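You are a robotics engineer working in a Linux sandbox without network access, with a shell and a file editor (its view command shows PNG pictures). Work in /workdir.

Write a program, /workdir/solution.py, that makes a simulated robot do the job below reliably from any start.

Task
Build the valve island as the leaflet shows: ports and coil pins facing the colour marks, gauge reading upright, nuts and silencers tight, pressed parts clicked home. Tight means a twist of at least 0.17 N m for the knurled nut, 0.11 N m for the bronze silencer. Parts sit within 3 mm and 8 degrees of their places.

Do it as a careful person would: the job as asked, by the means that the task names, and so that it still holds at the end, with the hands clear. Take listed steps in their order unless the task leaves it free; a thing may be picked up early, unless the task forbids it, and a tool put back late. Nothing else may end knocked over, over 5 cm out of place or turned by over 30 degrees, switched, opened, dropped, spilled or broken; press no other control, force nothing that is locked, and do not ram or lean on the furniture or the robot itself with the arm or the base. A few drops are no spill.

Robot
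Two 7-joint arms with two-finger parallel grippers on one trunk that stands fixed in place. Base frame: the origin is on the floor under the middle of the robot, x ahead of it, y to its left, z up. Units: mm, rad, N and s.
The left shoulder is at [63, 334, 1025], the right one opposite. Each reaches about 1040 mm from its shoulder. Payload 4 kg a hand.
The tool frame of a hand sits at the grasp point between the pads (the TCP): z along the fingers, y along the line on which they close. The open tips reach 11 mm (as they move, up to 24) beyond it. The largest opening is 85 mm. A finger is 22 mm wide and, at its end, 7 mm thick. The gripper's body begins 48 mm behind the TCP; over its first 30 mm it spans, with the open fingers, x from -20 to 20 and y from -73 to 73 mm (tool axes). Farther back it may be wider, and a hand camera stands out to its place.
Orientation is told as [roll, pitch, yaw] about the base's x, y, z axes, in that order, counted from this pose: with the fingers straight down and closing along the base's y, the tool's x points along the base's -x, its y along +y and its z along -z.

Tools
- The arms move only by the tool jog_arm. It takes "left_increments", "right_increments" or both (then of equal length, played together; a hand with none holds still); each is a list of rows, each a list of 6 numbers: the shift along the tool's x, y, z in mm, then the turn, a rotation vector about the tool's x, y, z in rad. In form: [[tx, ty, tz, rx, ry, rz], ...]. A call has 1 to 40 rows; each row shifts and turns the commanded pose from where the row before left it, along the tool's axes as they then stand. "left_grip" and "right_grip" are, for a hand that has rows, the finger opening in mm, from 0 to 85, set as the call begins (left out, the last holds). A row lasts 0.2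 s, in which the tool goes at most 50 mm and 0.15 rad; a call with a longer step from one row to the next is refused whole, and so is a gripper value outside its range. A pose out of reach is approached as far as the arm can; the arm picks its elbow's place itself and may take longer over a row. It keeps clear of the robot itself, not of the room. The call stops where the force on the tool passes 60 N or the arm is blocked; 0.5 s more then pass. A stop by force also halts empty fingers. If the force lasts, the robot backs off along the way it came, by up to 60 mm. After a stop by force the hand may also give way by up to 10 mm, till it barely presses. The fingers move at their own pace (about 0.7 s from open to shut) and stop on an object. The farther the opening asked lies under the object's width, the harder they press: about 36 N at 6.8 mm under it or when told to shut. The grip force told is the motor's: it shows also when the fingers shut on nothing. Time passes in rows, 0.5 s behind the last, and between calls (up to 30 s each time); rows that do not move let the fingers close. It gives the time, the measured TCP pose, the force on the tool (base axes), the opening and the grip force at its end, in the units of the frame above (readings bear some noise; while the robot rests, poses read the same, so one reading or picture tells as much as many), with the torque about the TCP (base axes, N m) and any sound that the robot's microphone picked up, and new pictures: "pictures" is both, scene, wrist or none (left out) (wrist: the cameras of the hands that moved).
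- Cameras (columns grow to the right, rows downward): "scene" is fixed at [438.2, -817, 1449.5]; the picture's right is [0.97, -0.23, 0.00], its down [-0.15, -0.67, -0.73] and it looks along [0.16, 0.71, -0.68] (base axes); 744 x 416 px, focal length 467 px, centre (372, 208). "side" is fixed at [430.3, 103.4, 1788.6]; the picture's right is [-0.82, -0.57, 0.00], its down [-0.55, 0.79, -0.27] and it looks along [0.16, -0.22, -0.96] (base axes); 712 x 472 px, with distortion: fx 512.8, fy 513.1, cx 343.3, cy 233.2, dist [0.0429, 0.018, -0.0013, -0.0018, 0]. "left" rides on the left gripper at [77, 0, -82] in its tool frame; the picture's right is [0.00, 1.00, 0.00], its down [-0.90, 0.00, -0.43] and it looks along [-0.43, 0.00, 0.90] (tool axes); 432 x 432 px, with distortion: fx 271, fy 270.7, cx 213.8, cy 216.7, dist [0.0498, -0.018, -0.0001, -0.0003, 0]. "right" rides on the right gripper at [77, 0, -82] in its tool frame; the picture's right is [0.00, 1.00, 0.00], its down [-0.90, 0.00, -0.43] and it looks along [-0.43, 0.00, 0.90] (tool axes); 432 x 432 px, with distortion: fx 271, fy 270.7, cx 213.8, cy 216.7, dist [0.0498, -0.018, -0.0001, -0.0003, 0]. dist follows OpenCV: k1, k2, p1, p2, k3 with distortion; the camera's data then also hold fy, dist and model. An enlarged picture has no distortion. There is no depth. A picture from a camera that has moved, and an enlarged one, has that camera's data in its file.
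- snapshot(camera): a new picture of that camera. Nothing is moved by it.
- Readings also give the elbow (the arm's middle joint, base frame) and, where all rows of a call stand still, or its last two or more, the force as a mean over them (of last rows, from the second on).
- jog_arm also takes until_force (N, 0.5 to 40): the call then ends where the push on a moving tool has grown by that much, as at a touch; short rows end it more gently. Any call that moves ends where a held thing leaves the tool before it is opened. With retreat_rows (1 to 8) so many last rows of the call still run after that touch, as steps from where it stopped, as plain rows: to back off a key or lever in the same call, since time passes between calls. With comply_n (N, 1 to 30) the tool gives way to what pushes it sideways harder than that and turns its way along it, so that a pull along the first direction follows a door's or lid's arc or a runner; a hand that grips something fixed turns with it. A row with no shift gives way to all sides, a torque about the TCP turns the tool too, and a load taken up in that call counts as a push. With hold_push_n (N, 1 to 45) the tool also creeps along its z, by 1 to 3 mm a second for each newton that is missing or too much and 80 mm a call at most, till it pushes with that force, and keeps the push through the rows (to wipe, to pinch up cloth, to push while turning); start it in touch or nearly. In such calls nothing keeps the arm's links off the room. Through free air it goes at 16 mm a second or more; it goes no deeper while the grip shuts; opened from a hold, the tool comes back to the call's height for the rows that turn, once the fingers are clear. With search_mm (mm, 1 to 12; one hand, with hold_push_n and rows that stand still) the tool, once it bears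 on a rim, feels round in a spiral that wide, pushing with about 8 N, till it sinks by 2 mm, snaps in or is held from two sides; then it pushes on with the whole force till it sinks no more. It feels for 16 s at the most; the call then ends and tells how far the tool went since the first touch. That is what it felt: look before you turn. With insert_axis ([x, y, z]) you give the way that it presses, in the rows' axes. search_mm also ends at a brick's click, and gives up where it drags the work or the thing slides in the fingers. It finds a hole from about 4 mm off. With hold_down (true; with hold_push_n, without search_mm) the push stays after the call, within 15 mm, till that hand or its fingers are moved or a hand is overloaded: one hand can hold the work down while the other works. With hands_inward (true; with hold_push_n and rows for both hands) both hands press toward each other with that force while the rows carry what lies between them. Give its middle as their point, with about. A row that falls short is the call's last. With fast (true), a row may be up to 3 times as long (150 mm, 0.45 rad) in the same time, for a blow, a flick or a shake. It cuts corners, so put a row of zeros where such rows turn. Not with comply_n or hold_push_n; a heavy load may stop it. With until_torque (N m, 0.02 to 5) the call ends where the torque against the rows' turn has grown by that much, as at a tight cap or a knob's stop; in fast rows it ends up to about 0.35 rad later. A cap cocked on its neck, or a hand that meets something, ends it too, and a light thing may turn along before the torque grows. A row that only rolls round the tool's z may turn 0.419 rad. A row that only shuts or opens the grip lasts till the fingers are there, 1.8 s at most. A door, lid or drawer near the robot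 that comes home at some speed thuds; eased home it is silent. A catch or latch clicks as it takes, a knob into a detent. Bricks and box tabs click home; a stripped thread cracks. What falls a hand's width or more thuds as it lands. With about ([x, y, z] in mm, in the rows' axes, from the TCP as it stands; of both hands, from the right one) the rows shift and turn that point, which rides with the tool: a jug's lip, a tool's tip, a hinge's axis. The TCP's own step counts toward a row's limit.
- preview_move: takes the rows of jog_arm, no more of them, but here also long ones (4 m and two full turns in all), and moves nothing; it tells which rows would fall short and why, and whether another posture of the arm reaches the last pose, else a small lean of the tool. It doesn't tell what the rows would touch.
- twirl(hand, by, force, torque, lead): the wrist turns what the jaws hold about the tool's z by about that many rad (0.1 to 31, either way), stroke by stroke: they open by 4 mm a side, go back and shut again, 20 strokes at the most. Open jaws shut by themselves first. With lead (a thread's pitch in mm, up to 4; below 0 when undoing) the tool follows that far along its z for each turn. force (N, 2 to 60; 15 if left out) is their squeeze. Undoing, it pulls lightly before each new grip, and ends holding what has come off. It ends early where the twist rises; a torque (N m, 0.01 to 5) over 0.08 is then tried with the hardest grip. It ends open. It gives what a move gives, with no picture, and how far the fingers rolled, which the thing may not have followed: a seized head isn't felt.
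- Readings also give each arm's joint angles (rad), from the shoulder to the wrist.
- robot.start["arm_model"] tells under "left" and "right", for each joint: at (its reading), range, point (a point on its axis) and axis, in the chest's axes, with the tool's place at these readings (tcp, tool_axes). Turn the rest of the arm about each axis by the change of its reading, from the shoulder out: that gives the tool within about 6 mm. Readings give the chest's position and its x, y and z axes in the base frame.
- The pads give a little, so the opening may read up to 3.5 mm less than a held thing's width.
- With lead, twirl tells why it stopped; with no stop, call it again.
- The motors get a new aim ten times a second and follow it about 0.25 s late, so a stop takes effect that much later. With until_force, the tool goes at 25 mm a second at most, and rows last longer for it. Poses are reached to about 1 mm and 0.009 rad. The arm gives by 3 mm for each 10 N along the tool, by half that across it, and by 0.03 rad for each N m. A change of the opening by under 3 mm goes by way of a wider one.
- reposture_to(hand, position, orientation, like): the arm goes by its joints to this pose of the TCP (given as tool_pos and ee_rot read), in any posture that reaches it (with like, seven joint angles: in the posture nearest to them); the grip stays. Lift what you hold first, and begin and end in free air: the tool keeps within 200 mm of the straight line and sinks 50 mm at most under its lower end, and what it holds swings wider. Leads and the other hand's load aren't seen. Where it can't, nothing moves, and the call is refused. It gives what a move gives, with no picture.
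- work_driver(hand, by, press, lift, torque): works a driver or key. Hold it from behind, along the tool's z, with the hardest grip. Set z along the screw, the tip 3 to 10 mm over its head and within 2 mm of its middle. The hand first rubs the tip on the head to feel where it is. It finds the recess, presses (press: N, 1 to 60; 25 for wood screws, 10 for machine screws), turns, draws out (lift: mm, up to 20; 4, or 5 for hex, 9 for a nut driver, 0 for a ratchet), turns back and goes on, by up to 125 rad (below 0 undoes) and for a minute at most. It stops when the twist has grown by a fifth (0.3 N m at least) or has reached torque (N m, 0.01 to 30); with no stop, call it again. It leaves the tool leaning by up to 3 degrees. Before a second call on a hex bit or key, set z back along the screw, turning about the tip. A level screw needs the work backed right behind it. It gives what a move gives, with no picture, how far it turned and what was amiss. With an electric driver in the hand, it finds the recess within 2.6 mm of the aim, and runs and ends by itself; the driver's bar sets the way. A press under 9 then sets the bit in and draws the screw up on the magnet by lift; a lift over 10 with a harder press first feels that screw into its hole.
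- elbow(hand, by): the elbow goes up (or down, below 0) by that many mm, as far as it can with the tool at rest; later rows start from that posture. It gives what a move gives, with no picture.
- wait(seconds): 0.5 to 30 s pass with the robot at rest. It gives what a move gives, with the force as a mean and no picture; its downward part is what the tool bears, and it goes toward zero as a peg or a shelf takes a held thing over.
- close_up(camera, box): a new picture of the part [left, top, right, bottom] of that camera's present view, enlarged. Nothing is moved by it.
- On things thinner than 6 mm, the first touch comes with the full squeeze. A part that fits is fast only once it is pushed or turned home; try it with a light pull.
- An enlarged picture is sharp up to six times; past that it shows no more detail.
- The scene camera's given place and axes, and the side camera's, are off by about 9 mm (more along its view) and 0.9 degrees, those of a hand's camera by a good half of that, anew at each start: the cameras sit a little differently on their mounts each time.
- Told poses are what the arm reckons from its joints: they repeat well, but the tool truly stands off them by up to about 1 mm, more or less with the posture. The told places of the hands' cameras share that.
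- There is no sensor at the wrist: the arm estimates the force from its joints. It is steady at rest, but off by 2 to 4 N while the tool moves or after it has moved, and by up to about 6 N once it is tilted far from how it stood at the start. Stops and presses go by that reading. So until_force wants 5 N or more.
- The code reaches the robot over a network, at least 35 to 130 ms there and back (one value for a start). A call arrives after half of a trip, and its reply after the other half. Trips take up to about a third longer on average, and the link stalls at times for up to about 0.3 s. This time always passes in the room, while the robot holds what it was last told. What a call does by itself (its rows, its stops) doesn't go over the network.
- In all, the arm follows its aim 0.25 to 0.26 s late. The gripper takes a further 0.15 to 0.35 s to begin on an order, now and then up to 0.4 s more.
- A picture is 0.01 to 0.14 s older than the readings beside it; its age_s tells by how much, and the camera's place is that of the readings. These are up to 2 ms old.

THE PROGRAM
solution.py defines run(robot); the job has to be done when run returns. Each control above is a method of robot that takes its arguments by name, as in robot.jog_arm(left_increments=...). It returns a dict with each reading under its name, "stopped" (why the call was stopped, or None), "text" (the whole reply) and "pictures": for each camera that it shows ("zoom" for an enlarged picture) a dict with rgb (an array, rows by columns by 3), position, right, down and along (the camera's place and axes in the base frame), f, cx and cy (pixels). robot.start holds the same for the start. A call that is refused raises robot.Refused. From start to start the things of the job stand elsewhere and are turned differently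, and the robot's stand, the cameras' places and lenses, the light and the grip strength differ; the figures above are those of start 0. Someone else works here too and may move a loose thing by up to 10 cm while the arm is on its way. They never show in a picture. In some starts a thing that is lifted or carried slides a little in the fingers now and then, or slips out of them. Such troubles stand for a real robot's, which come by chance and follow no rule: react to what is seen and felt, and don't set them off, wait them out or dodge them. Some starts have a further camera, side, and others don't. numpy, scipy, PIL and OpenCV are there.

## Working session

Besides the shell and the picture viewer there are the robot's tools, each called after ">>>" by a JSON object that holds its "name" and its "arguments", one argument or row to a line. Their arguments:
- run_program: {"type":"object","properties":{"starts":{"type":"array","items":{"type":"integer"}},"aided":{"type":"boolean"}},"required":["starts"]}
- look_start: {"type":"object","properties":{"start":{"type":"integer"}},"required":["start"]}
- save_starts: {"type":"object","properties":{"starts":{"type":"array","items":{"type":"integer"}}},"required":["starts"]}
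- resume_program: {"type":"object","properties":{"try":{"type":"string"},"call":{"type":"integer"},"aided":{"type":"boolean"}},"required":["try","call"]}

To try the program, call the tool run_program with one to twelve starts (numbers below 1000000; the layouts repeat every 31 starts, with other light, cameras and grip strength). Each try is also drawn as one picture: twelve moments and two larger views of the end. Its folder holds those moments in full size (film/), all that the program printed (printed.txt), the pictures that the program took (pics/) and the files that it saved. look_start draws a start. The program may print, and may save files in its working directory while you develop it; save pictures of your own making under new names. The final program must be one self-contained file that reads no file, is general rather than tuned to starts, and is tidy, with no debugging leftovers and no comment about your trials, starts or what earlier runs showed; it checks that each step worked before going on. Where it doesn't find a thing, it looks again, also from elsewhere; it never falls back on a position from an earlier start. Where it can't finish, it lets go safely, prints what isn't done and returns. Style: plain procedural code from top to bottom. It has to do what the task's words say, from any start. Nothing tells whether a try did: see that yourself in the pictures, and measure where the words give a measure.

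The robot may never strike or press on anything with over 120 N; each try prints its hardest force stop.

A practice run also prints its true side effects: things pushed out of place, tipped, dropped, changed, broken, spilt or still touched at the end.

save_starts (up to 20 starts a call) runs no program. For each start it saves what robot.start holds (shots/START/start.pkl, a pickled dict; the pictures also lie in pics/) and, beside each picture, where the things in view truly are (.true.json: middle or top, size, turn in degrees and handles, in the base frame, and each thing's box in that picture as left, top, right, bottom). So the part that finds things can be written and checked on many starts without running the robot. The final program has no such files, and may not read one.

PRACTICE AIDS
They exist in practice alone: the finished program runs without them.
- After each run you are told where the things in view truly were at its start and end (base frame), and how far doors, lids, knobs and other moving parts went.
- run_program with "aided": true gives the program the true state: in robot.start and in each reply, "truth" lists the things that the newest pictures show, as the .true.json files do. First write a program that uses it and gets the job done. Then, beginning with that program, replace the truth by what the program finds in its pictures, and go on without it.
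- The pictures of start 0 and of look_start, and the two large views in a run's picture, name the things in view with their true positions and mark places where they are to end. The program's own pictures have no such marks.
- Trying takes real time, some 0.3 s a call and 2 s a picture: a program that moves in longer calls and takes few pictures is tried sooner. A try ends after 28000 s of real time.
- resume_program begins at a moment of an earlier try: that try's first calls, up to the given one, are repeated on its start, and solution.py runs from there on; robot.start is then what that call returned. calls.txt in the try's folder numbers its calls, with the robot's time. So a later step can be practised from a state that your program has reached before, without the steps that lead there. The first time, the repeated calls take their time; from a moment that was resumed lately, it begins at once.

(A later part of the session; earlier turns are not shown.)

View /workdir/pics/m.png

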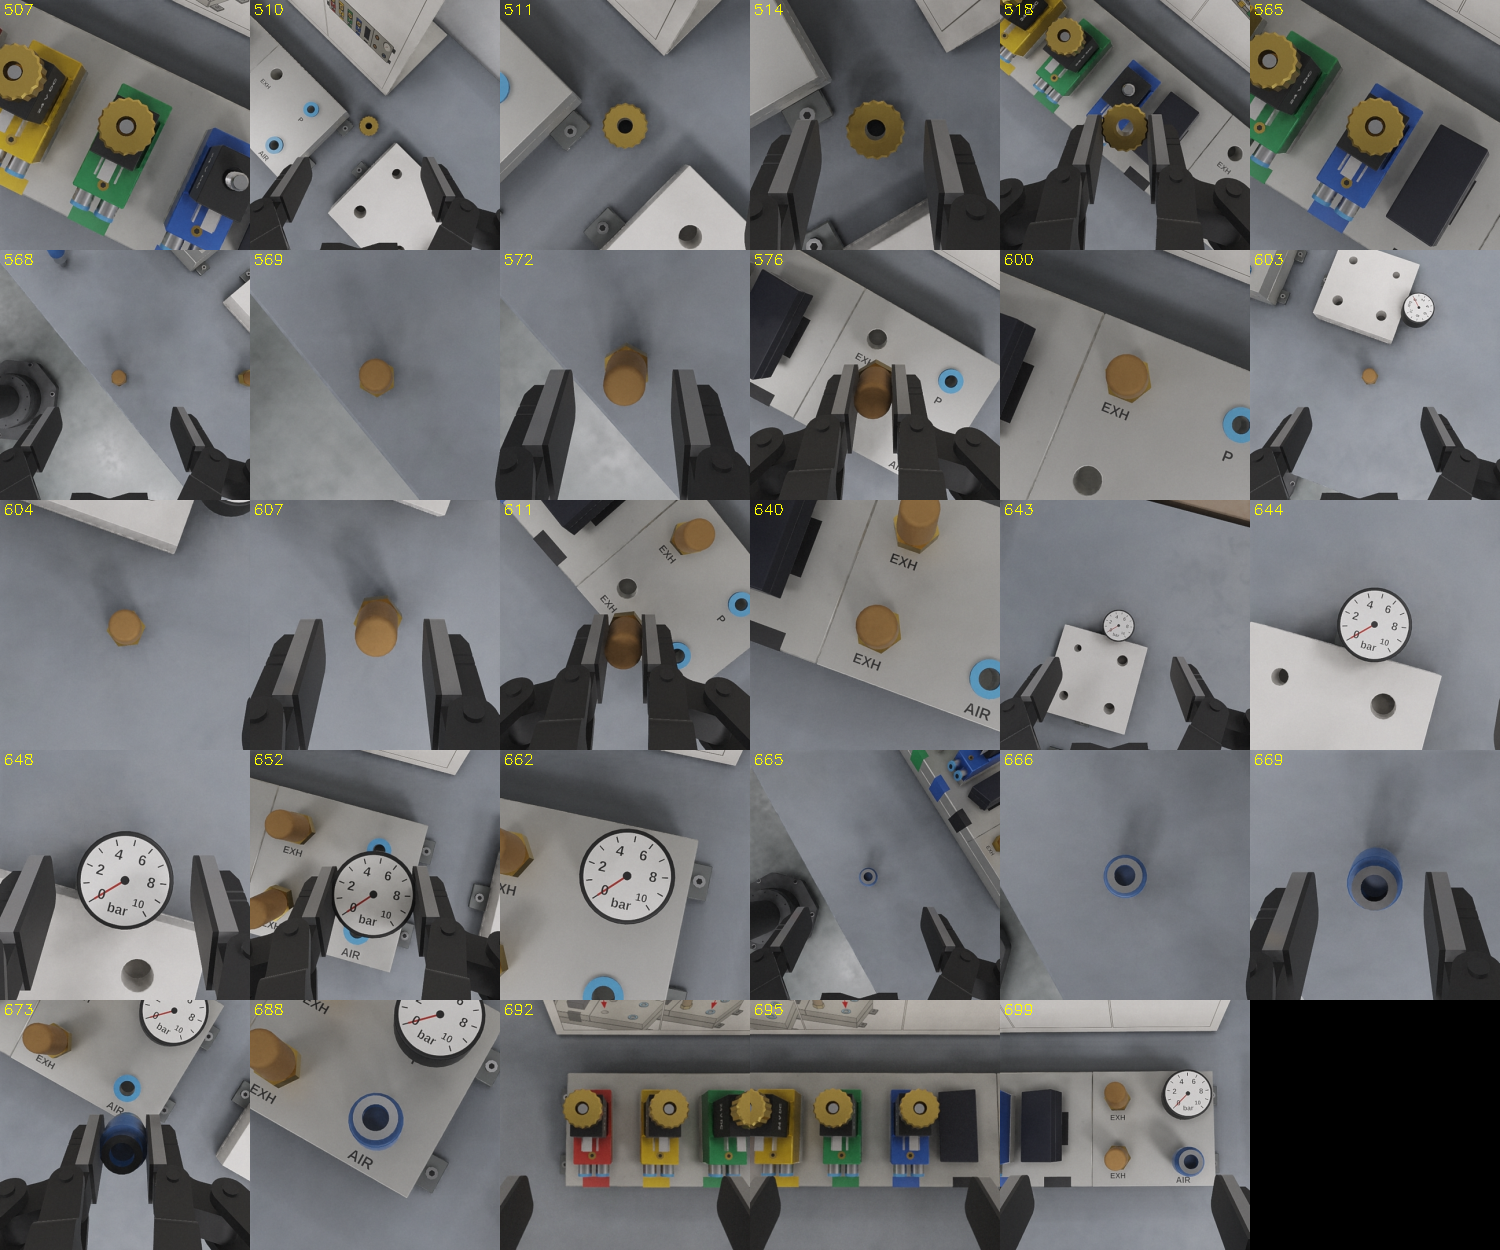

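```bash
cd /workdir && python3 dev/cp.py 059_start620 140 300 250
```

```text
144 262.7 [728. -80. 864.] 0/30 2.7
147 266.6 [ 536. -435.  836.] -23/30 1.0
148 266.9 [ 536. -435.  836.] -23/30 2.4
151 270.6 [ 564. -447.  796.] -23/20 2.4
155 280.0 [ 739. -134.  830.] -0/20 1.6
165 292.0 [ 728. -133.  853.] -1/30 2.7
211 358.4 [583. -27. 844.] 82/30 1.0
212 359.4 [583. -27. 845.] 82/30 2.4
215 362.8 [587.   7. 809.] 81/30 2.5
219 372.8 [748.  83. 894.] -0/30 1.6
226 383.2 [735.  82. 889.] 0/30 2.7
229 390.0 [ 640. -120.  845.] 111/30 1.0
230 390.8 [ 640. -120.  845.] 111/30 2.4
233 394.4 [630. -87. 808.] 126/30 2.5
237 405.9 [747.  28. 894.] 0/30 1.6
245 417.8 [735.  29. 888.] -0/30 2.7
248 422.5 [ 584. -368.  845.] 57/30 1.0
249 423.5 [ 584. -368.  845.] 57/30 2.4
252 427.8 [ 607. -330.  810.] 56/-20 2.3
256 439.2 [791. -26. 897.] 180/-20 1.6
263 454.2 [763. -64. 889.] 75/30 2.7
266 458.4 [667. -61. 844.] 24/30 1.0
267 459.8 [667. -61. 844.] 24/30 2.4
270 464.3 [695. -51. 809.] 1/20 2.5
274 473.6 [ 598. -304.  793.] 0/20 1.9
281 485.0 [ 607. -340.  844.] 90/30 1.0
282 485.8 [ 607. -340.  844.] 90/30 2.4
285 489.2 [ 607. -302.  810.] 90/20 2.5
289 499.2 [749. -78. 896.] 0/20 1.6
297 511.7 [735. -79. 889.] 0/30 2.7
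```

View /workdir/pics/m.png

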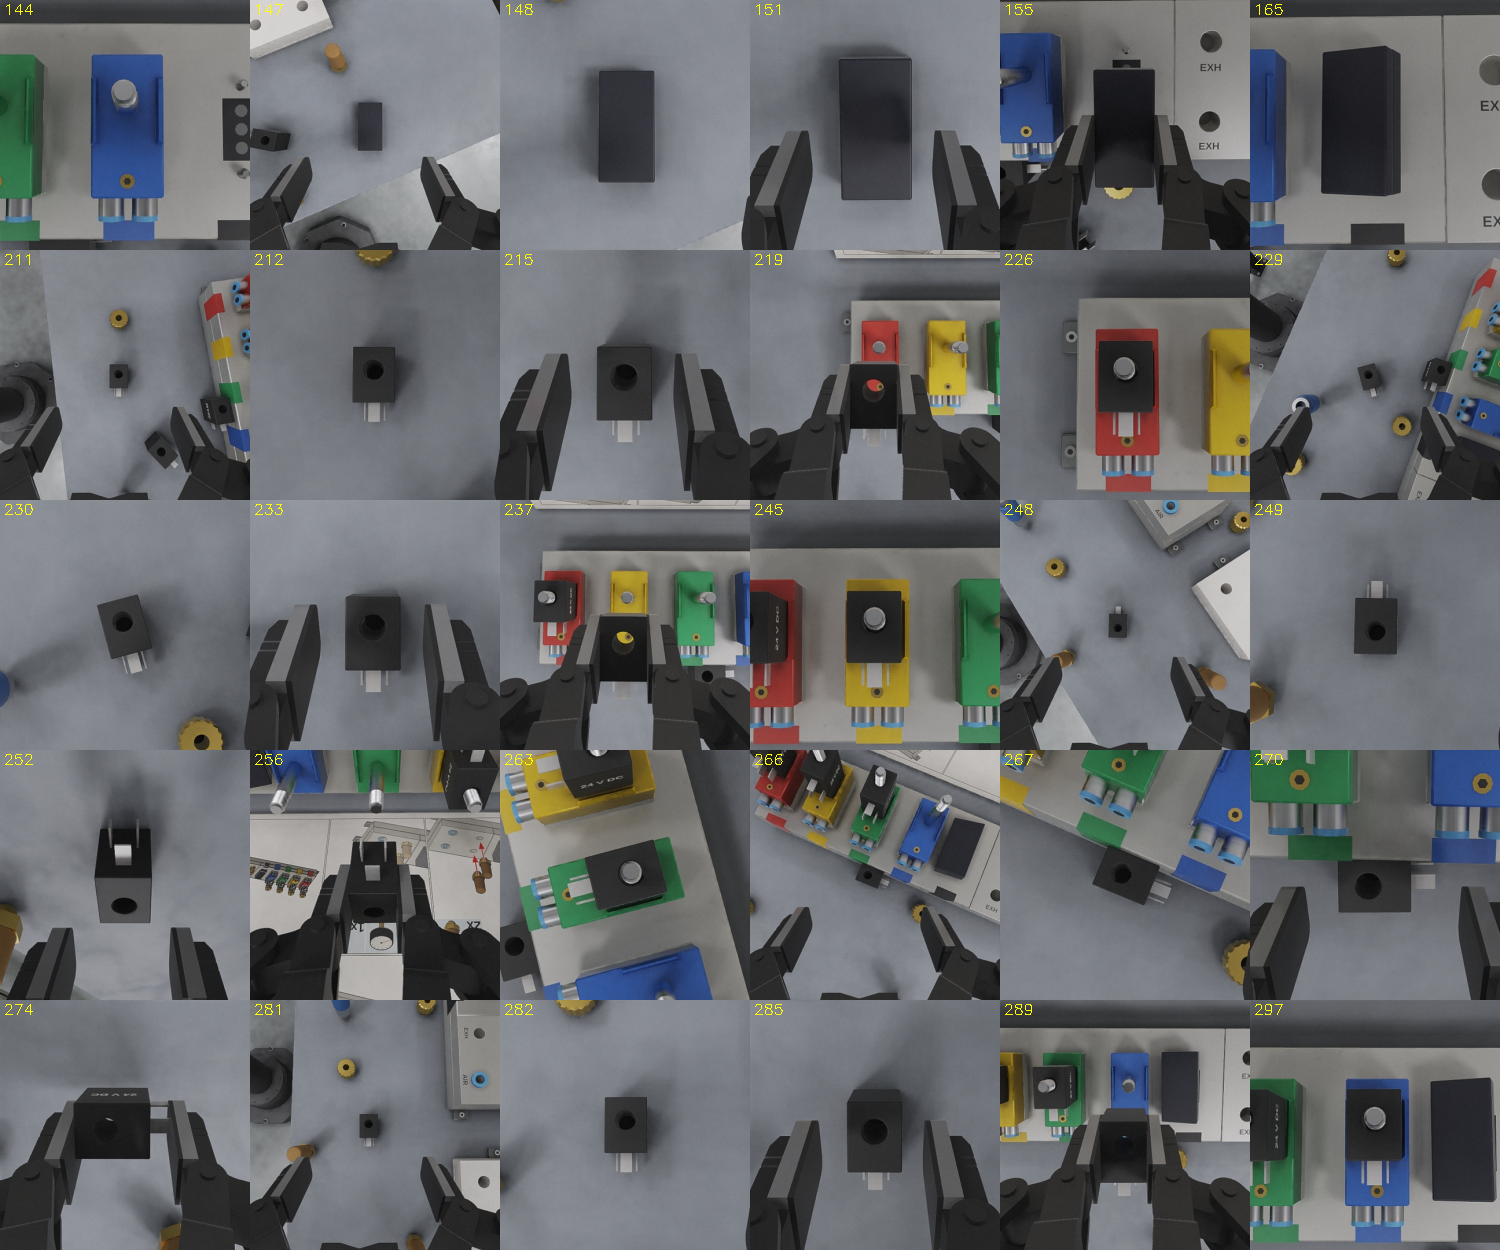

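```bash
cd /workdir && sed -n 150,180p runs/059_start620/calls.txt; grep -A16 "in hand plate" runs/058_start311/log.txt | cut -c1-220; grep -l "pop" runs/0[1-5]*/log.txt; grep -h -B1 "pop" runs/0[2-5]*/log.txt | cut -c1-260 | head -40
```

```text
150 270.5 s jog_arm
151 270.6 s close_up
152 272.8 s jog_arm
153 274.7 s jog_arm
154 279.9 s jog_arm
155 280.0 s close_up
156 281.4 s jog_arm
157 282.4 s jog_arm
158 283.4 s jog_arm
159 284.4 s jog_arm
160 286.2 s jog_arm
161 288.3 s jog_arm
162 289.5 s jog_arm
163 289.9 s preview_move
164 291.9 s jog_arm
165 292.0 s close_up
166 294.3 s jog_arm
167 296.3 s jog_arm
168 298.7 s jog_arm
169 299.9 s jog_arm
170 301.1 s jog_arm
171 302.3 s jog_arm
172 303.5 s jog_arm
173 304.7 s jog_arm
174 305.9 s jog_arm
175 307.2 s jog_arm
176 309.0 s jog_arm
177 310.4 s jog_arm
178 311.6 s jog_arm
179 312.6 s jog_arm
180 314.0 s jog_arm
>> in hand plate 0.82 [ 1.2  -0.11 -0.15] [0.   0.22 0.01]
>> manifold 0.56 0.7 [ 0.03 -0.19 -0.07]
  #140 fit_load/lead_in/move {'right': 3} t 253.8 [758.7, -134.1, 817.4] -0/20 F [0.0, 0.5, 0.8] M -0.02 w 30.0 36.5 q [-0.1  1.2 -1.1  1.1  1.3  1.1 -0.9] el 1177  
  #141 fit_load/lead_in/move {'right': 2} t 254.8 [757.4, -133.9, 817.5] -0/20 F [-0.4, -0.5, -0.4] M -0.12 w 30.0 36.4 q [-0.1  1.2 -1.1  1.1  1.3  1.1 -1. ] el 1178  
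>> above [-0.62  0.02 12.94  0.    0.   -0.  ]
  #142 fit_load/lead_in/feel_way {'right': 7, 'until_force': 6} t 256.9 [758.2, -133.9, 805.0] -0/20 F [0.6, 0.1, 0.7] M 0.0 w 30.0 36.7 q [-0.1  1.2 -1.   1.1  1.3  1.1 -1. ] el 1173 STOP ['heard: snap', "stopped in row
>> touch [ 0.27  0.03  0.48  0.   -0.   -0.  ]
>> bear True 2.46 1.1
  #143 press_home/let_go/set_fingers {'right': 1, 'right_grip': 39.0} t 258.1 [758.2, -133.9, 805.1] -0/20 F [-1.3, -1.7, 0.9] M 0.06 w 39.4 0.1 q [-0.1  1.2 -1.   1.1  1.3  1.1 -1. ] el 1173  
  #144 press_home/let_go/move {'right': 3} t 259.3 [758.0, -133.8, 885.2] -0/20 F [-0.6, -2.5, -0.5] M 0.05 w 39.4 0.1 q [-0.1  1.1 -1.1  1.   1.2  1.2 -0.9] el 1209  
  #145 look_at/can_reach/in_reach preview_move ['every row is in reach']
  #146 look_at/travel/move {'right': 3, 'right_grip': 85.0} t 261.4 [729.7, -133.8, 853.9] -0/30 F [-0.2, -0.5, -0.9] M 0.14 w 85.0 0.1 q [-0.1  1.  -0.9  1.4  1.4  0.9 -1.3] el 1248  
  #147 fit_load/look_at close_up pic45
>> sits plate 0.86 [-0.19  0.11  0.37] [ 0.16  0.02 -0.06]
== STEP 5 coil call 147 t 261.4 real 416 parts 17
  #148 park/travel/move {'right': 11} t 265.1 [449.8, -400.5, 999.1] -0/5 F [-1.2, 0.1, 0.6] M 0.1 w 85.0 0.0 q [-1.1  0.7 -1.5  1.8  0.7  1.3 -0.5] el 1360  
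  #149 look_at/can_reach/in_reach preview_move ['every row is in reach']
runs/013_start15/log.txt
runs/016_start40/log.txt
runs/016_start42/log.txt
runs/018_start42/log.txt
runs/037_start1003/log.txt
runs/054_start260/log.txt
>> bear True 2.36 -7.2
  #65 press_home/let_go/set_fingers {'left': 1, 'left_grip': 44.0} t 127.6 [665.7, 80.9, 813.9] -0/10 F [0.7, -1.1, 1.4] M -0.12 w 44.4 0.0 q [-0.   1.2 -1.1  1.2  1.2  1.2 -1. ] el 1186  ['heard: pop']
--
  #358 screw_home/roll_down/move {'left': 8} t 681.1 [769.5, 132.9, 864.0] -10/25 F [2.4, -0.6, -1.0] M 0.24 w 33.6 0.0 q [-0.   1.  -0.7  1.1  0.9  0.8 -0.6] el 1256  
  #359 fit_load/screw_home/roll_down {'left': 16, 'left_grip': 26.5} t 685.2 [768.6, 132.5, 863.2] -10/25 F [-0.7, 0.9, -0.7] M -0.05 w 26.3 0.1 q [-0.   1.  -0.7  1.1  0.9  0.8 -0.6] el 1257  ['heard: pop']
```

```bash
cd /workdir && python3 dev/cp.py 059_start620 151 165 500
```

```text
151 270.6 [ 564. -447.  796.] -23/20 2.4
155 280.0 [ 739. -134.  830.] -0/20 1.6
165 292.0 [ 728. -133.  853.] -1/30 2.7
```

View /workdir/pics/m.png

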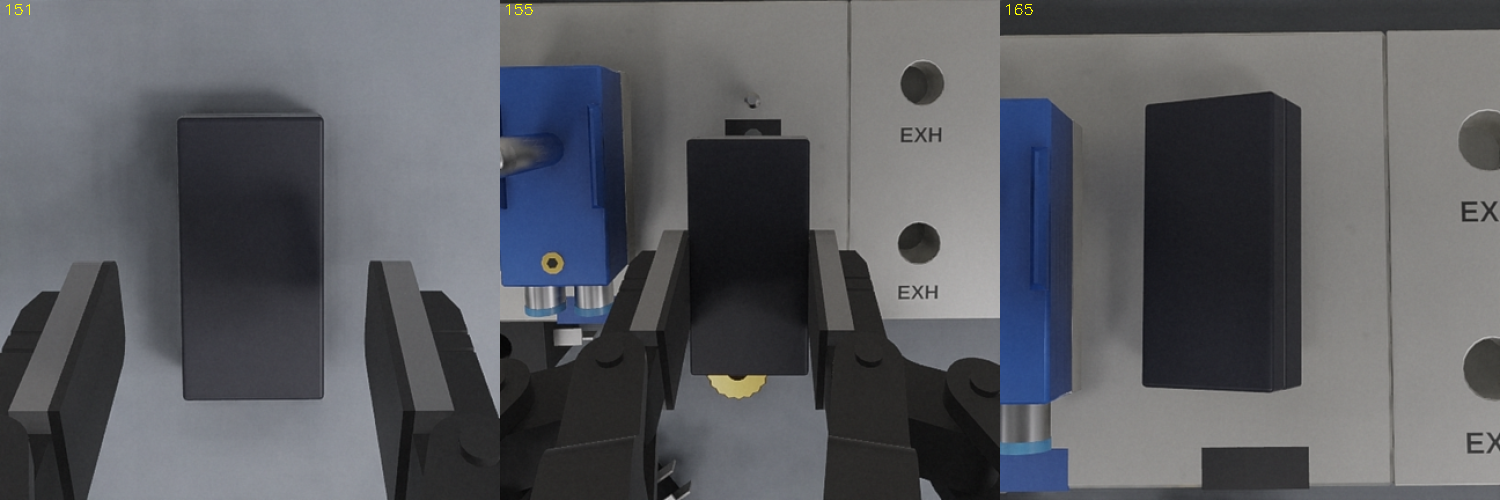

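```bash
cd /workdir && cat > solution.py <<'E'
def run(robot):
    print(robot.start["text"][:1500])
    r=robot.snapshot(camera="right")
    r=robot.close_up(camera="right",box=[116,160,316,360])
    import numpy as np
    for i in range(6):
        r=robot.jog_arm(right_increments=[[ 2*np.sin(np.radians(20)),0,-2*np.cos(np.radians(20)),0,0,0],[0]*6])
        print(r["right_tool_pos"],r["right_contact_force"],r["right_width"],r["right_finger_force"],[l for l in r["text"].splitlines() if l.startswith("heard")])
E
```

```text
(no output)
```

>>> {"name": "resume_program", "arguments": {
  "try": "059_start620",
  "call": 161
}}

```text
start 620: the program ran to its end; ended at 295 s after 8 calls; force stops 0; side effects: none; picture: runs/060_start620/film.png
truly, at the start (base frame, mm): solenoid coil middle [629.0, -87.0, 755.0], turned 36.0 degrees; solenoid coil middle [588.0, 8.0, 755.0], turned -8.0 degrees; solenoid coil middle [705.0, -51.0, 755.0], turned 1.0 degrees; solenoid coil middle [608.0, -329.0, 755.0], turned 146.0 degrees; red valve middle [551.0, 256.0, 775.0], turned 1.0 degrees; knurled nut middle [599.0, 90.0, 747.0], turned -144.0 degrees; yellow valve middle [757.0, 208.0, 775.0], turned -78.0 degrees; knurled nut middle [827.0, -303.0, 747.0], turned 104.0 degrees; green valve middle [657.0, 256.0, 775.0], turned -27.0 degrees; knurled nut middle [577.0, -220.0, 747.0], turned -6.0 degrees; blue valve middle [864.0, 210.0, 775.0], turned -128.0 degrees; knurled nut middle [688.0, -126.0, 747.0], turned -78.0 degrees; blanking plate middle [573.0, -452.0, 748.0], turned 67.0 degrees; bronze silencer middle [664.0, -446.0, 762.0], turned 87.0 degrees; bronze silencer middle [526.0, -331.0, 762.0], turned 21.0 degrees; air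 coupling middle [572.0, -139.0, 766.0], turned -69.0 degrees
truly, at the end (base frame, mm): solenoid coil middle [629.0, -87.0, 755.0], turned 36.0 degrees; solenoid coil middle [588.0, 8.0, 755.0], turned -8.0 degrees; solenoid coil middle [705.0, -51.0, 755.0], turned 1.0 degrees; solenoid coil middle [608.0, -329.0, 755.0], turned 146.0 degrees; red valve middle [764.0, 82.0, 811.0], turned -90.0 degrees; knurled nut middle [599.0, 90.0, 747.0], turned -144.0 degrees; yellow valve middle [764.0, 28.0, 811.0], turned -90.0 degrees; knurled nut middle [827.0, -303.0, 747.0], turned 104.0 degrees; green valve middle [764.0, -26.0, 811.0], turned -90.0 degrees; knurled nut middle [577.0, -220.0, 747.0], turned -6.0 degrees; blue valve middle [764.0, -80.0, 811.0], turned -90.0 degrees; knurled nut middle [688.0, -126.0, 747.0], turned -78.0 degrees; blanking plate middle [768.0, -134.0, 785.0], turned 90.0 degrees; bronze silencer middle [664.0, -446.0, 762.0], turned 87.0 degrees; bronze silencer middle [526.0, -331.0, 762.0], turned 21.0 degrees; air coupling middle [572.0, -139.0, 766.0], turned -69.0 degrees
clock: 288.3
left_tool_pos: [449.9, 399.8, 999.7]
left_ee_rot: [-0.002, 0.085, -3.14]
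left_contact_force: [1.0, -0.4, -0.2]
left_mean force: [1.09, -0.25, -0.11]
left_moment: [0.15, 0.16, -0.03]
left_width: 85.3
left_finger_force: 0.1
left_joint angles: [-1.112, 0.572, -1.417, 1.768, 0.625, 1.246, -0.452]
left_elbow: [148.9, 534.0, 1381.9]
right_tool_pos: [760.4, -132.6, 811.4]
right_ee_rot: [-0.007, 0.363, 3.136]
right_contact_force: [0.2, 0.8, 0.8]
right_mean force: [0.07, 0.02, 0.35]
right_moment: [-0.13, 0.05, -0.03]
right_width: 39.6
right_finger_force: 0.2
right_joint angles: [-0.045, 1.178, -0.949, 1.089, 1.208, 1.028, -0.941]
right_elbow: [445.9, -355.1, 1189.9]
right joints allow a turn about the tool's z of: [3.142, -4.014]
chest position: [0.2, 0.0, 1024.8]
chest axes: [[1.0, 0.0, 0.0], [0.0, 1.0, 0.0], [0.0, 0.0, 1.0]]
heard: pop
[758.4, -133.3, 812.2] [-0.2, 1.0, -0.4] 39.6 0.0 []
[758.5, -133.3, 814.3] [0.3, -0.6, -1.4] 39.6 0.0 []
[758.3, -133.4, 816.2] [-0.5, 0.0, -2.1] 39.6 0.0 []
[758.4, -133.4, 818.0] [0.2, -0.2, -2.6] 39.6 0.1 []
[758.4, -133.4, 820.1] [1.7, 0.0, -2.2] 39.6 0.0 []
[758.6, -133.4, 822.2] [0.9, -0.3, -1.6] 39.6 0.0 []
```

```bash
cd /workdir && cat > solution.py <<'E'
def run(robot):
    print(robot.start["text"][330:1800])
    for i in range(3):
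        r=robot.wait(seconds=0.5)
        print(r["right_tool_pos"],r["right_contact_force"],r["right_width"],r["right_finger_force"],[l for l in r["text"].splitlines() if l.startswith("heard")])
E
grep -B7 -A3 "heard: pop" runs/016_start40/log.txt runs/016_start42/log.txt runs/054_start260/log.txt runs/037_start1003/log.txt -h | cut -c1-330
```

```text
  #338 fit_load/screw_home {'right': 6} t 660.7 [621.7, 21.2, 870.3] 30/20 F [0.6, 1.2, 0.5] M 0.34 w 23.2 30.2 q [ 0.1  1.  -1.1  1.4  1.2  1.  -0.8] el 1243  
  #339 screw_home/let_go/set_fingers {'right': 1, 'right_grip': 33.0} t 661.9 [622.1, 20.5, 870.4] 30/20 F [1.7, -0.5, -1.7] M 0.24 w 33.1 0.1 q [ 0.1  1.  -1.1  1.4  1.2  1.  -0.8] el 1244  
  #340 screw_home/let_go/move {'right': 2} t 662.9 [622.0, 20.9, 900.9] 30/20 F [1.7, -1.3, -0.2] M 0.18 w 33.1 0.0 q [ 0.1  1.  -1.1  1.3  1.1  1.1 -0.7] el 1258  
  #341 fit_load/screw_home/move {'right': 9} t 665.3 [621.3, 17.0, 863.2] 60/25 F [2.0, 1.0, -0.8] M 0.16 w 33.1 0.0 q [-0.1  1.2 -1.3  1.4  1.2  0.9 -0.1] el 1197  
  #342 screw_home/roll_down/move {'right': 2} t 666.3 [621.7, 16.5, 863.3] 60/25 F [-0.4, -0.3, -0.8] M 0.03 w 33.1 0.1 q [-0.1  1.2 -1.3  1.4  1.2  1.  -0.2] el 1199  
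  #343 fit_load/screw_home/roll_down {'right': 40, 'right_grip': 26.5} t 675.3 [629.5, 26.8, 863.3] 60/25 F [-1.4, 0.4, -1.1] M 0.15 w 27.0 1.4 q [-0.1  1.2 -1.3  1.3  1.2  1.  -0.1] el 1196  
  #344 fit_load/screw_home/roll_down {'right': 40, 'right_grip': 26.5} t 683.9 [629.3, 26.9, 863.1] 60/25 F [-2.6, -2.0, -1.7] M 0.28 w 27.0 1.8 q [-0.1  1.2 -1.3  1.3  1.2  0.9 -0.1] el 1197  
  #345 fit_load/screw_home/roll_down {'right': 32, 'right_grip': 26.5} t 690.9 [620.8, 17.7, 862.6] 60/25 F [1.3, -0.1, -1.4] M 0.19 w 26.2 0.0 q [-0.1  1.2 -1.3  1.4  1.2  0.9 -0.2] el 1202  ['heard: pop']
  #346 screw_home/roll_down/set_fingers {'right': 1, 'right_grip': 33.0} t 692.1 [621.7, 18.1, 863.4] 60/25 F [1.5, -0.5, -1.2] M 0.31 w 33.1 0.1 q [-0.1  1.2 -1.3  1.4  1.2  0.9 -0.2] el 1202  
  #347 screw_home/tighten_once/move {'right': 8} t 694.3 [625.7, 17.0, 862.0] 96/25 F [-0.5, -2.0, -1.2] M 0.25 w 33.1 0.0 q [-0.1  1.3 -1.5  1.1  1.   1.2  0.7] el 1131  
  #348 screw_home/tighten_once/set_fingers {'right': 1, 'right_grip': 0.0} t 695.5 [625.8, 17.1, 863.3] 96/25 F [1.7, 0.4, -2.2] M 0.36 w 23.9 29.7 q [-0.1  1.3 -1.5  1.1  1.   1.2  0.7] el 1132  
--
  #375 fit_load/screw_home {'right': 6} t 761.2 [671.8, -81.9, 871.3] 20/20 F [-0.6, 0.2, -1.2] M 0.08 w 24.6 44.7 q [-0.   0.9 -0.8  1.4  0.9  0.9 -0.7] el 1284  
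  #376 screw_home/let_go/set_fingers {'right': 1, 'right_grip': 33.0} t 762.4 [671.8, -81.9, 871.4] 20/20 F [-0.5, 0.8, -0.8] M -0.02 w 33.1 0.0 q [-0.   0.9 -0.8  1.4  0.9  0.9 -0.7] el 1284  
  #377 screw_home/let_go/move {'right': 2} t 763.4 [671.3, -81.8, 901.8] 20/20 F [-1.8, -0.8, -1.0] M 0.04 w 33.1 0.2 q [-0.   0.9 -0.9  1.3  0.9  0.9 -0.6] el 1296  
  #378 fit_load/screw_home/move {'right': 9} t 765.9 [671.1, -86.0, 862.7] 50/25 F [-2.1, -0.4, 0.1] M 0.07 w 33.1 0.1 q [-0.2  1.  -1.1  1.4  0.9  0.8 -0. ] el 1243  
  #379 screw_home/roll_down/move {'right': 2} t 766.9 [672.2, -85.7, 862.9] 50/25 F [-3.1, 0.5, -0.7] M -0.05 w 33.1 0.0 q [-0.2  1.  -1.1  1.4  0.9  0.8 -0. ] el 1244  
  #380 fit_load/screw_home/roll_down {'right': 40, 'right_grip': 26.5} t 775.9 [680.1, -77.5, 862.8] 50/25 F [-3.9, 0.6, -0.9] M 0.23 w 26.9 1.1 q [-0.2  1.1 -1.1  1.4  0.9  0.8 -0. ] el 1237  
  #381 fit_load/screw_home/roll_down {'right': 40, 'right_grip': 26.5} t 784.5 [680.6, -77.6, 862.9] 50/25 F [-6.3, 1.2, 0.2] M -0.13 w 26.9 1.2 q [-0.2  1.1 -1.1  1.4  0.9  0.8 -0. ] el 1237  
  #382 fit_load/screw_home/roll_down {'right': 32, 'right_grip': 26.5} t 791.5 [670.8, -85.9, 863.0] 50/25 F [-2.3, -0.4, -0.8] M -0.15 w 26.5 0.0 q [-0.2  1.  -1.1  1.4  0.9  0.8 -0. ] el 1244  ['heard: pop']
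  #383 screw_home/roll_down/set_fingers {'right': 1, 'right_grip': 33.0} t 792.8 [670.9, -85.2, 863.4] 50/25 F [-2.8, -0.2, -0.3] M -0.2 w 33.1 0.0 q [-0.2  1.  -1.1  1.4  0.9  0.8 -0. ] el 1244  
  #384 screw_home/tighten_once/move {'right': 8} t 795.0 [675.3, -86.7, 861.8] 86/25 F [-1.6, 0.2, 0.0] M 0.0 w 33.1 0.0 q [-0.2  1.3 -1.3  1.1  0.9  1.2  0.8] el 1159  
  #385 screw_home/tighten_once/set_fingers {'right': 1, 'right_grip': 0.0} t 796.2 [675.3, -86.8, 862.1] 86/25 F [-0.7, -0.7, -0.7] M 0.08 w 25.0 44.7 q [-0.2  1.3 -1.3  1.1  0.9  1.2  0.8] el 1160  
--
  #352 fit_load/screw_home/tighten_once {'left': 2} t 673.5 [770.7, 134.2, 863.3] -22/25 F [-1.8, 3.3, 0.0] M -0.02 w 23.2 30.9 q [-0.1  1.  -0.8  1.1  0.9  0.8 -0.4] el 1243  
  #353 fit_load/screw_home/tighten_once {'left': 2} t 674.5 [770.9, 134.7, 863.3] -28/25 F [-0.3, 2.1, -0.1] M 0.15 w 23.2 30.4 q [-0.1  1.1 -0.9  1.1  0.9  0.8 -0.2] el 1235  
  #354 fit_load/screw_home/tighten_once {'left': 2} t 675.6 [771.2, 135.1, 863.2] -33/25 F [1.5, 3.6, -0.3] M 0.14 w 23.2 30.9 q [-0.2  1.1 -0.9  1.1  0.9  0.9 -0.1] el 1225  
  #355 fit_load/screw_home/tighten_once {'left': 2} t 676.6 [771.6, 135.6, 863.2] -39/25 F [-0.4, 1.4, -0.4] M 0.48 w 23.2 30.8 q [-0.2  1.1 -1.   1.1  0.8  0.9  0.1] el 1214  
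  #356 fit_load/screw_home/tighten_once {'left': 2} t 677.7 [772.1, 136.2, 863.3] -45/25 F [-0.3, 2.8, -1.1] M 0.28 w 23.5 30.4 q [-0.2  1.2 -1.   1.   0.8  0.9  0.2] el 1201  
  #357 screw_home/tighten_once/set_fingers {'left': 1, 'left_grip': 33.0} t 678.9 [772.2, 135.3, 863.8] -46/25 F [1.2, -0.5, 0.2] M -0.07 w 33.6 0.2 q [-0.2  1.2 -1.   1.   0.8  0.9  0.2] el 1200  
  #358 screw_home/roll_down/move {'left': 8} t 681.1 [769.5, 132.9, 864.0] -10/25 F [2.4, -0.6, -1.0] M 0.24 w 33.6 0.0 q [-0.   1.  -0.7  1.1  0.9  0.8 -0.6] el 1256  
  #359 fit_load/screw_home/roll_down {'left': 16, 'left_grip': 26.5} t 685.2 [768.6, 132.5, 863.2] -10/25 F [-0.7, 0.9, -0.7] M -0.05 w 26.3 0.1 q [-0.   1.  -0.7  1.1  0.9  0.8 -0.6] el 1257  ['heard: pop']
  #360 screw_home/roll_down/set_fingers {'left': 1, 'left_grip': 33.0} t 686.2 [769.1, 133.8, 863.3] -10/25 F [0.5, 2.0, -0.1] M -0.19 w 33.6 0.1 q [-0.   1.  -0.7  1.1  0.9  0.8 -0.6] el 1257  
  #361 screw_home/tighten_once/move {'left': 8} t 688.5 [770.4, 128.4, 863.4] 26/25 F [-0.6, 0.5, -2.1] M -0.15 w 33.6 0.1 q [ 0.2  1.  -0.5  0.9  0.8  1.1 -1.2] el 1239  
  #362 screw_home/tighten_once/set_fingers {'left': 1, 'left_grip': 0.0} t 689.7 [770.0, 128.8, 863.5] 26/25 F [-0.1, 2.3, -1.4] M 0.0 w 24.9 30.5 q [ 0.2  1.  -0.5  0.9  0.8  1.1 -1.2] el 1240  ['heard: snap']
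--
  #61 fit_load/lead_in/move {'left': 4} t 121.8 [664.4, 82.1, 820.4] 0/10 F [-1.2, -2.1, -0.3] M 0.09 w 30.1 41.0 q [-0.   1.2 -1.1  1.1  1.2  1.3 -1. ] el 1188  
  #62 fit_load/lead_in/move {'left': 2} t 122.8 [663.8, 81.1, 819.7] 0/9 F [0.0, -0.5, -0.9] M -0.05 w 30.1 40.6 q [-0.   1.2 -1.1  1.1  1.2  1.3 -1. ] el 1187  
  #63 fit_load/lead_in/move {'left': 2} t 123.7 [664.2, 82.1, 820.4] -0/9 F [-1.8, -1.1, -1.2] M -0.06 w 30.1 40.6 q [-0.   1.2 -1.1  1.1  1.2  1.3 -1. ] el 1187  
>> above [ 0.15  0.24 13.55  0.    0.   -0.01]
  #64 fit_load/lead_in/feel_way {'left': 7, 'until_force': 6} t 125.5 [663.8, 82.1, 807.2] -0/10 F [-1.3, 0.2, -8.4] M -0.02 w 30.1 40.4 q [-0.   1.2 -1.1  1.2  1.2  1.2 -1. ] el 1183 STOP ['heard: snap', "stopped in row 6 (left hand): the force on the tool changed by as much as was asked; the commanded pose now lies on the row'
>> touch [-0.13  0.25  0.37  0.   -0.   -0.  ]
>> bear True 2.36 -7.2
  #65 press_home/let_go/set_fingers {'left': 1, 'left_grip': 44.0} t 127.6 [665.7, 80.9, 813.9] -0/10 F [0.7, -1.1, 1.4] M -0.12 w 44.4 0.0 q [-0.   1.2 -1.1  1.2  1.2  1.2 -1. ] el 1186  ['heard: pop']
  #66 press_home/let_go/move {'left': 3} t 128.8 [665.1, 81.4, 891.9] -0/9 F [1.2, -0.6, 0.0] M -0.06 w 44.4 0.1 q [ 0.   1.1 -1.2  1.1  1.1  1.4 -1. ] el 1220  
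  #67 look_at/can_reach/in_reach preview_move ['every row is in reach']
  #68 look_at/travel/move {'left': 4, 'left_grip': 85.0} t 130.8 [627.8, 82.5, 864.5] 0/30 F [1.2, 0.1, 1.6] M -0.07 w 85.0 0.0 q [ 0.   0.9 -0.9  1.7  1.4  0.9 -1.6] el 1296  
```

```bash
cd /workdir && grep -h "#64 fit_load" runs/037_start1003/log.txt | cut -c150-; python3 - <<'E'
import glob,re
import numpy as np
R=[]
pat=re.compile(r'#(\d+) (\S+) .* t [\d.]+ \[([-\d., ]+)\] \S+ F \[([-\d., ]+)\]')
for f in sorted(glob.glob('runs/0[2-5]*_start*/log.txt')):
    L=open(f).read().splitlines()
    k=None;prev=None
    for l in L:
        if l.startswith('>> in hand'): k=l.split()[3] if l.split()[3] not in('red','yellow','green','blue') else 'valve'
        m=pat.search(l)
        if not m: continue
        cur=(m[2],eval(m[3]),eval(m[4]),'STOP' in l,'snap' in l,'pop' in l,m[1])
        if prev and prev[0].endswith('lead_in/feel_way'):
            R.append((f.split('/')[1],k,prev,cur))
        prev=cur
from collections import Counter
print(Counter((r[1],r[2][3],r[2][4]) for r in R))
for r in R:
    dz=r[3][1][2]-r[2][1][2]
    if r[2][2][2]<-4 or dz>2: print(r[0],r[1],r[2][6],'F',r[2][2][2],'stop',r[2][3],'snap',r[2][4],'->',r[3][0],round(dz,1),'F',r[3][2][2],r[3][4],r[3][5])
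E
```

```text
 -1.1  1.2  1.2  1.2 -1. ] el 1183 STOP ['heard: snap', "stopped in row 6 (left hand): the force on the tool changed by as much as was asked; the commanded pose now lies on the row's line, as far along as the tool got"]
Counter({('nut', True, False): 355, ('coil', True, False): 278, ('valve', True, True): 249, ('silencer', True, False): 178, ('coupling', True, False): 84, ('coil', False, False): 73, ('gauge', True, True): 67, ('plate', True, True): 64, ('valve', False, True): 40, ('valve', True, False): 37, ('valve', False, False): 28, ('plate', True, False): 13, ('gauge', False, True): 12, ('plate', False, True): 10, ('gauge', True, False): 6, ('nut', False, False): 5, ('plate', False, False): 1})
021_start68 coupling 789 F -5.1 stop True snap False -> fit_load/press_home/bear_down 0.4 F 2.3 False False
021_start69 coupling 616 F -4.5 stop True snap False -> fit_load/press_home/bear_down 0.4 F 2.5 False False
021_start73 coil 179 F -3.0 stop True snap False -> fit_load/let_go/set_fingers 2.3 F 0.2 False False
026_start68 nut 9 F 3.3 stop False snap False -> fit_load/lead_in/move 23.9 F -1.0 False False
026_start68 nut 208 F 4.0 stop False snap False -> fit_load/lead_in/move 23.9 F -0.9 False False
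027_start68 nut 8 F 0.2 stop True snap False -> fit_load/lead_in/move 27.4 F -1.0 False False
028_start109 valve 63 F -4.2 stop True snap True -> press_home/let_go/set_fingers 0.6 F 0.0 False False
028_start109 coupling 525 F -5.1 stop True snap False -> fit_load/press_home/bear_down 0.0 F 2.1 False False
028_start112 coupling 603 F -5.3 stop True snap False -> fit_load/press_home/bear_down 0.5 F 2.1 False False
028_start115 coupling 605 F -5.5 stop True snap False -> fit_load/press_home/bear_down 0.3 F 2.2 False False
028_start118 coupling 535 F -4.5 stop True snap False -> fit_load/press_home/bear_down -0.2 F 3.2 False False
028_start98 coupling 726 F -5.8 stop True snap False -> fit_load/press_home/bear_down 1.2 F 1.4 False False
029_start126 valve 63 F -4.2 stop True snap True -> press_home/let_go/set_fingers 0.9 F -0.5 False False
029_start131 coupling 600 F -4.4 stop True snap False -> fit_load/press_home/bear_down 1.1 F 2.7 False False
029_start133 coupling 583 F -5.5 stop True snap False -> fit_load/press_home/bear_down 0.4 F 3.9 False False
029_start144 coupling 541 F -4.5 stop True snap False -> fit_load/press_home/bear_down 0.1 F 3.3 False False
029_start145 coupling 599 F -4.6 stop True snap False -> fit_load/press_home/bear_down 0.2 F 2.8 False False
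030_start134 coupling 702 F -5.9 stop True snap False -> fit_load/press_home/bear_down 1.0 F 1.3 False False
034_start165 nut 432 F 0.7 stop True snap False -> fit_load/start_thread 3.0 F 6.3 False False
034_start169 coupling 574 F -6.0 stop True snap False -> fit_load/press_home/bear_down 0.4 F 0.5 False False
034_start170 coupling 539 F -5.6 stop True snap False -> fit_load/press_home/bear_down 0.0 F 1.3 False False
034_start174 coupling 571 F -4.2 stop True snap False -> fit_load/press_home/bear_down 0.5 F 3.5 False False
034_start178 coupling 548 F -5.0 stop True snap False -> fit_load/press_home/bear_down 0.4 F 2.7 False False
034_start180 coupling 533 F -4.2 stop True snap False -> fit_load/press_home/bear_down -0.4 F 4.1 False False
037_start1003 valve 64 F -8.4 stop True snap True -> press_home/let_go/set_fingers 6.7 F 1.4 False True
037_start1003 coupling 537 F -5.4 stop True snap False -> fit_load/press_home/bear_down 0.5 F 2.2 False False
037_start35191 coupling 638 F -5.1 stop True snap False -> fit_load/press_home/bear_down 1.1 F 2.2 False False
037_start48279 nut 371 F 4.1 stop False snap False -> fit_load/lead_in/move 24.1 F -1.1 False False
050_start201 coupling 620 F -9.9 stop True snap False -> fit_load/press_home/bear_down 0.7 F 0.1 False False
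050_start221 coupling 580 F -6.3 stop True snap False -> fit_load/press_home/bear_down 1.0 F 0.9 False False
050_start227 coupling 579 F -5.1 stop True snap False -> fit_load/press_home/bear_down 0.5 F 3.4 False False
050_start228 coupling 597 F -4.7 stop True snap False -> fit_load/press_home/bear_down 0.1 F 2.9 False False
050_start230 coupling 618 F -4.6 stop True snap False -> fit_load/press_home/bear_down 0.7 F 3.2 False False
054_start254 nut 269 F 4.1 stop False snap False -> fit_load/lead_in/move 26.1 F 0.9 False False
054_start263 coupling 628 F -4.9 stop True snap False -> fit_load/press_home/bear_down -1.8 F 1.8 False False
054_start274 coupling 704 F -4.5 stop True snap False -> fit_load/press_home/bear_down 0.3 F 3.5 False False
058_start311 coupling 578 F -4.2 stop True snap False -> fit_load/press_home/bear_down 0.2 F 2.3 False False
058_start315 coupling 876 F -4.5 stop True snap False -> fit_load/press_home/bear_down 1.0 F 3.0 False False
058_start324 coupling 612 F -4.5 stop True snap False -> fit_load/press_home/bear_down 0.1 F 1.7 False False
058_start331 coupling 563 F -4.4 stop True snap False -> fit_load/press_home/bear_down -0.2 F 2.4 False False
```

>>> {"name": "resume_program", "arguments": {
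  "try": "059_start620",
  "call": 160
}}

```text
start 620: the program ran to its end; ended at 290 s after 3 calls; force stops 0; side effects: vm blank is still touched; picture: runs/061_start620/film.png
truly, at the start (base frame, mm): solenoid coil middle [629.0, -87.0, 755.0], turned 36.0 degrees; solenoid coil middle [588.0, 8.0, 755.0], turned -8.0 degrees; solenoid coil middle [705.0, -51.0, 755.0], turned 1.0 degrees; solenoid coil middle [608.0, -329.0, 755.0], turned 146.0 degrees; red valve middle [551.0, 256.0, 775.0], turned 1.0 degrees; knurled nut middle [599.0, 90.0, 747.0], turned -144.0 degrees; yellow valve middle [757.0, 208.0, 775.0], turned -78.0 degrees; knurled nut middle [827.0, -303.0, 747.0], turned 104.0 degrees; green valve middle [657.0, 256.0, 775.0], turned -27.0 degrees; knurled nut middle [577.0, -220.0, 747.0], turned -6.0 degrees; blue valve middle [864.0, 210.0, 775.0], turned -128.0 degrees; knurled nut middle [688.0, -126.0, 747.0], turned -78.0 degrees; blanking plate middle [573.0, -452.0, 748.0], turned 67.0 degrees; bronze silencer middle [664.0, -446.0, 762.0], turned 87.0 degrees; bronze silencer middle [526.0, -331.0, 762.0], turned 21.0 degrees; air coupling middle [572.0, -139.0, 766.0], turned -69.0 degrees
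truly, at the end (base frame, mm): solenoid coil middle [629.0, -87.0, 755.0], turned 36.0 degrees; solenoid coil middle [588.0, 8.0, 755.0], turned -8.0 degrees; solenoid coil middle [705.0, -51.0, 755.0], turned 1.0 degrees; solenoid coil middle [608.0, -329.0, 755.0], turned 146.0 degrees; red valve middle [764.0, 82.0, 811.0], turned -90.0 degrees; knurled nut middle [599.0, 90.0, 747.0], turned -144.0 degrees; yellow valve middle [764.0, 28.0, 811.0], turned -90.0 degrees; knurled nut middle [827.0, -303.0, 747.0], turned 104.0 degrees; green valve middle [764.0, -26.0, 811.0], turned -90.0 degrees; knurled nut middle [577.0, -220.0, 747.0], turned -6.0 degrees; blue valve middle [764.0, -80.0, 811.0], turned -90.0 degrees; knurled nut middle [688.0, -126.0, 747.0], turned -78.0 degrees; blanking plate middle [769.0, -133.0, 789.0], turned 90.0 degrees; bronze silencer middle [664.0, -446.0, 762.0], turned 87.0 degrees; bronze silencer middle [526.0, -331.0, 762.0], turned 21.0 degrees; air coupling middle [572.0, -139.0, 766.0], turned -69.0 degrees
4.1, 805.1]
right_ee_rot: [-0.002, 0.352, 3.136]
right_contact_force: [0.2, -0.4, -7.1]
right_moment: [0.03, 0.09, -0.07]
right_width: 29.9
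right_finger_force: 27.8
right_joint angles: [-0.047, 1.187, -0.949, 1.093, 1.211, 1.031, -0.942]
right_elbow: [446.9, -355.8, 1186.9]
right joints allow a turn about the tool's z of: [3.316, -4.014]
chest position: [0.4, 0.0, 1024.8]
chest axes: [[1.0, 0.0, -0.0002], [0.0, 1.0, 0.0], [0.0002, 0.0, 1.0]]
heard: snap
stopped in row 6 (right hand): the force on the tool changed by as much as was asked; the commanded pose now lies on the row's line, as far along as the tool got
[758.5, -133.2, 810.8] [-0.2, -1.1, -0.3] 29.9 27.7 ['heard: pop']
[758.4, -133.4, 810.4] [-0.4, -0.7, 1.6] 29.9 27.4 []
[758.4, -133.4, 810.4] [-0.6, -0.9, 1.4] 29.9 27.8 []
```

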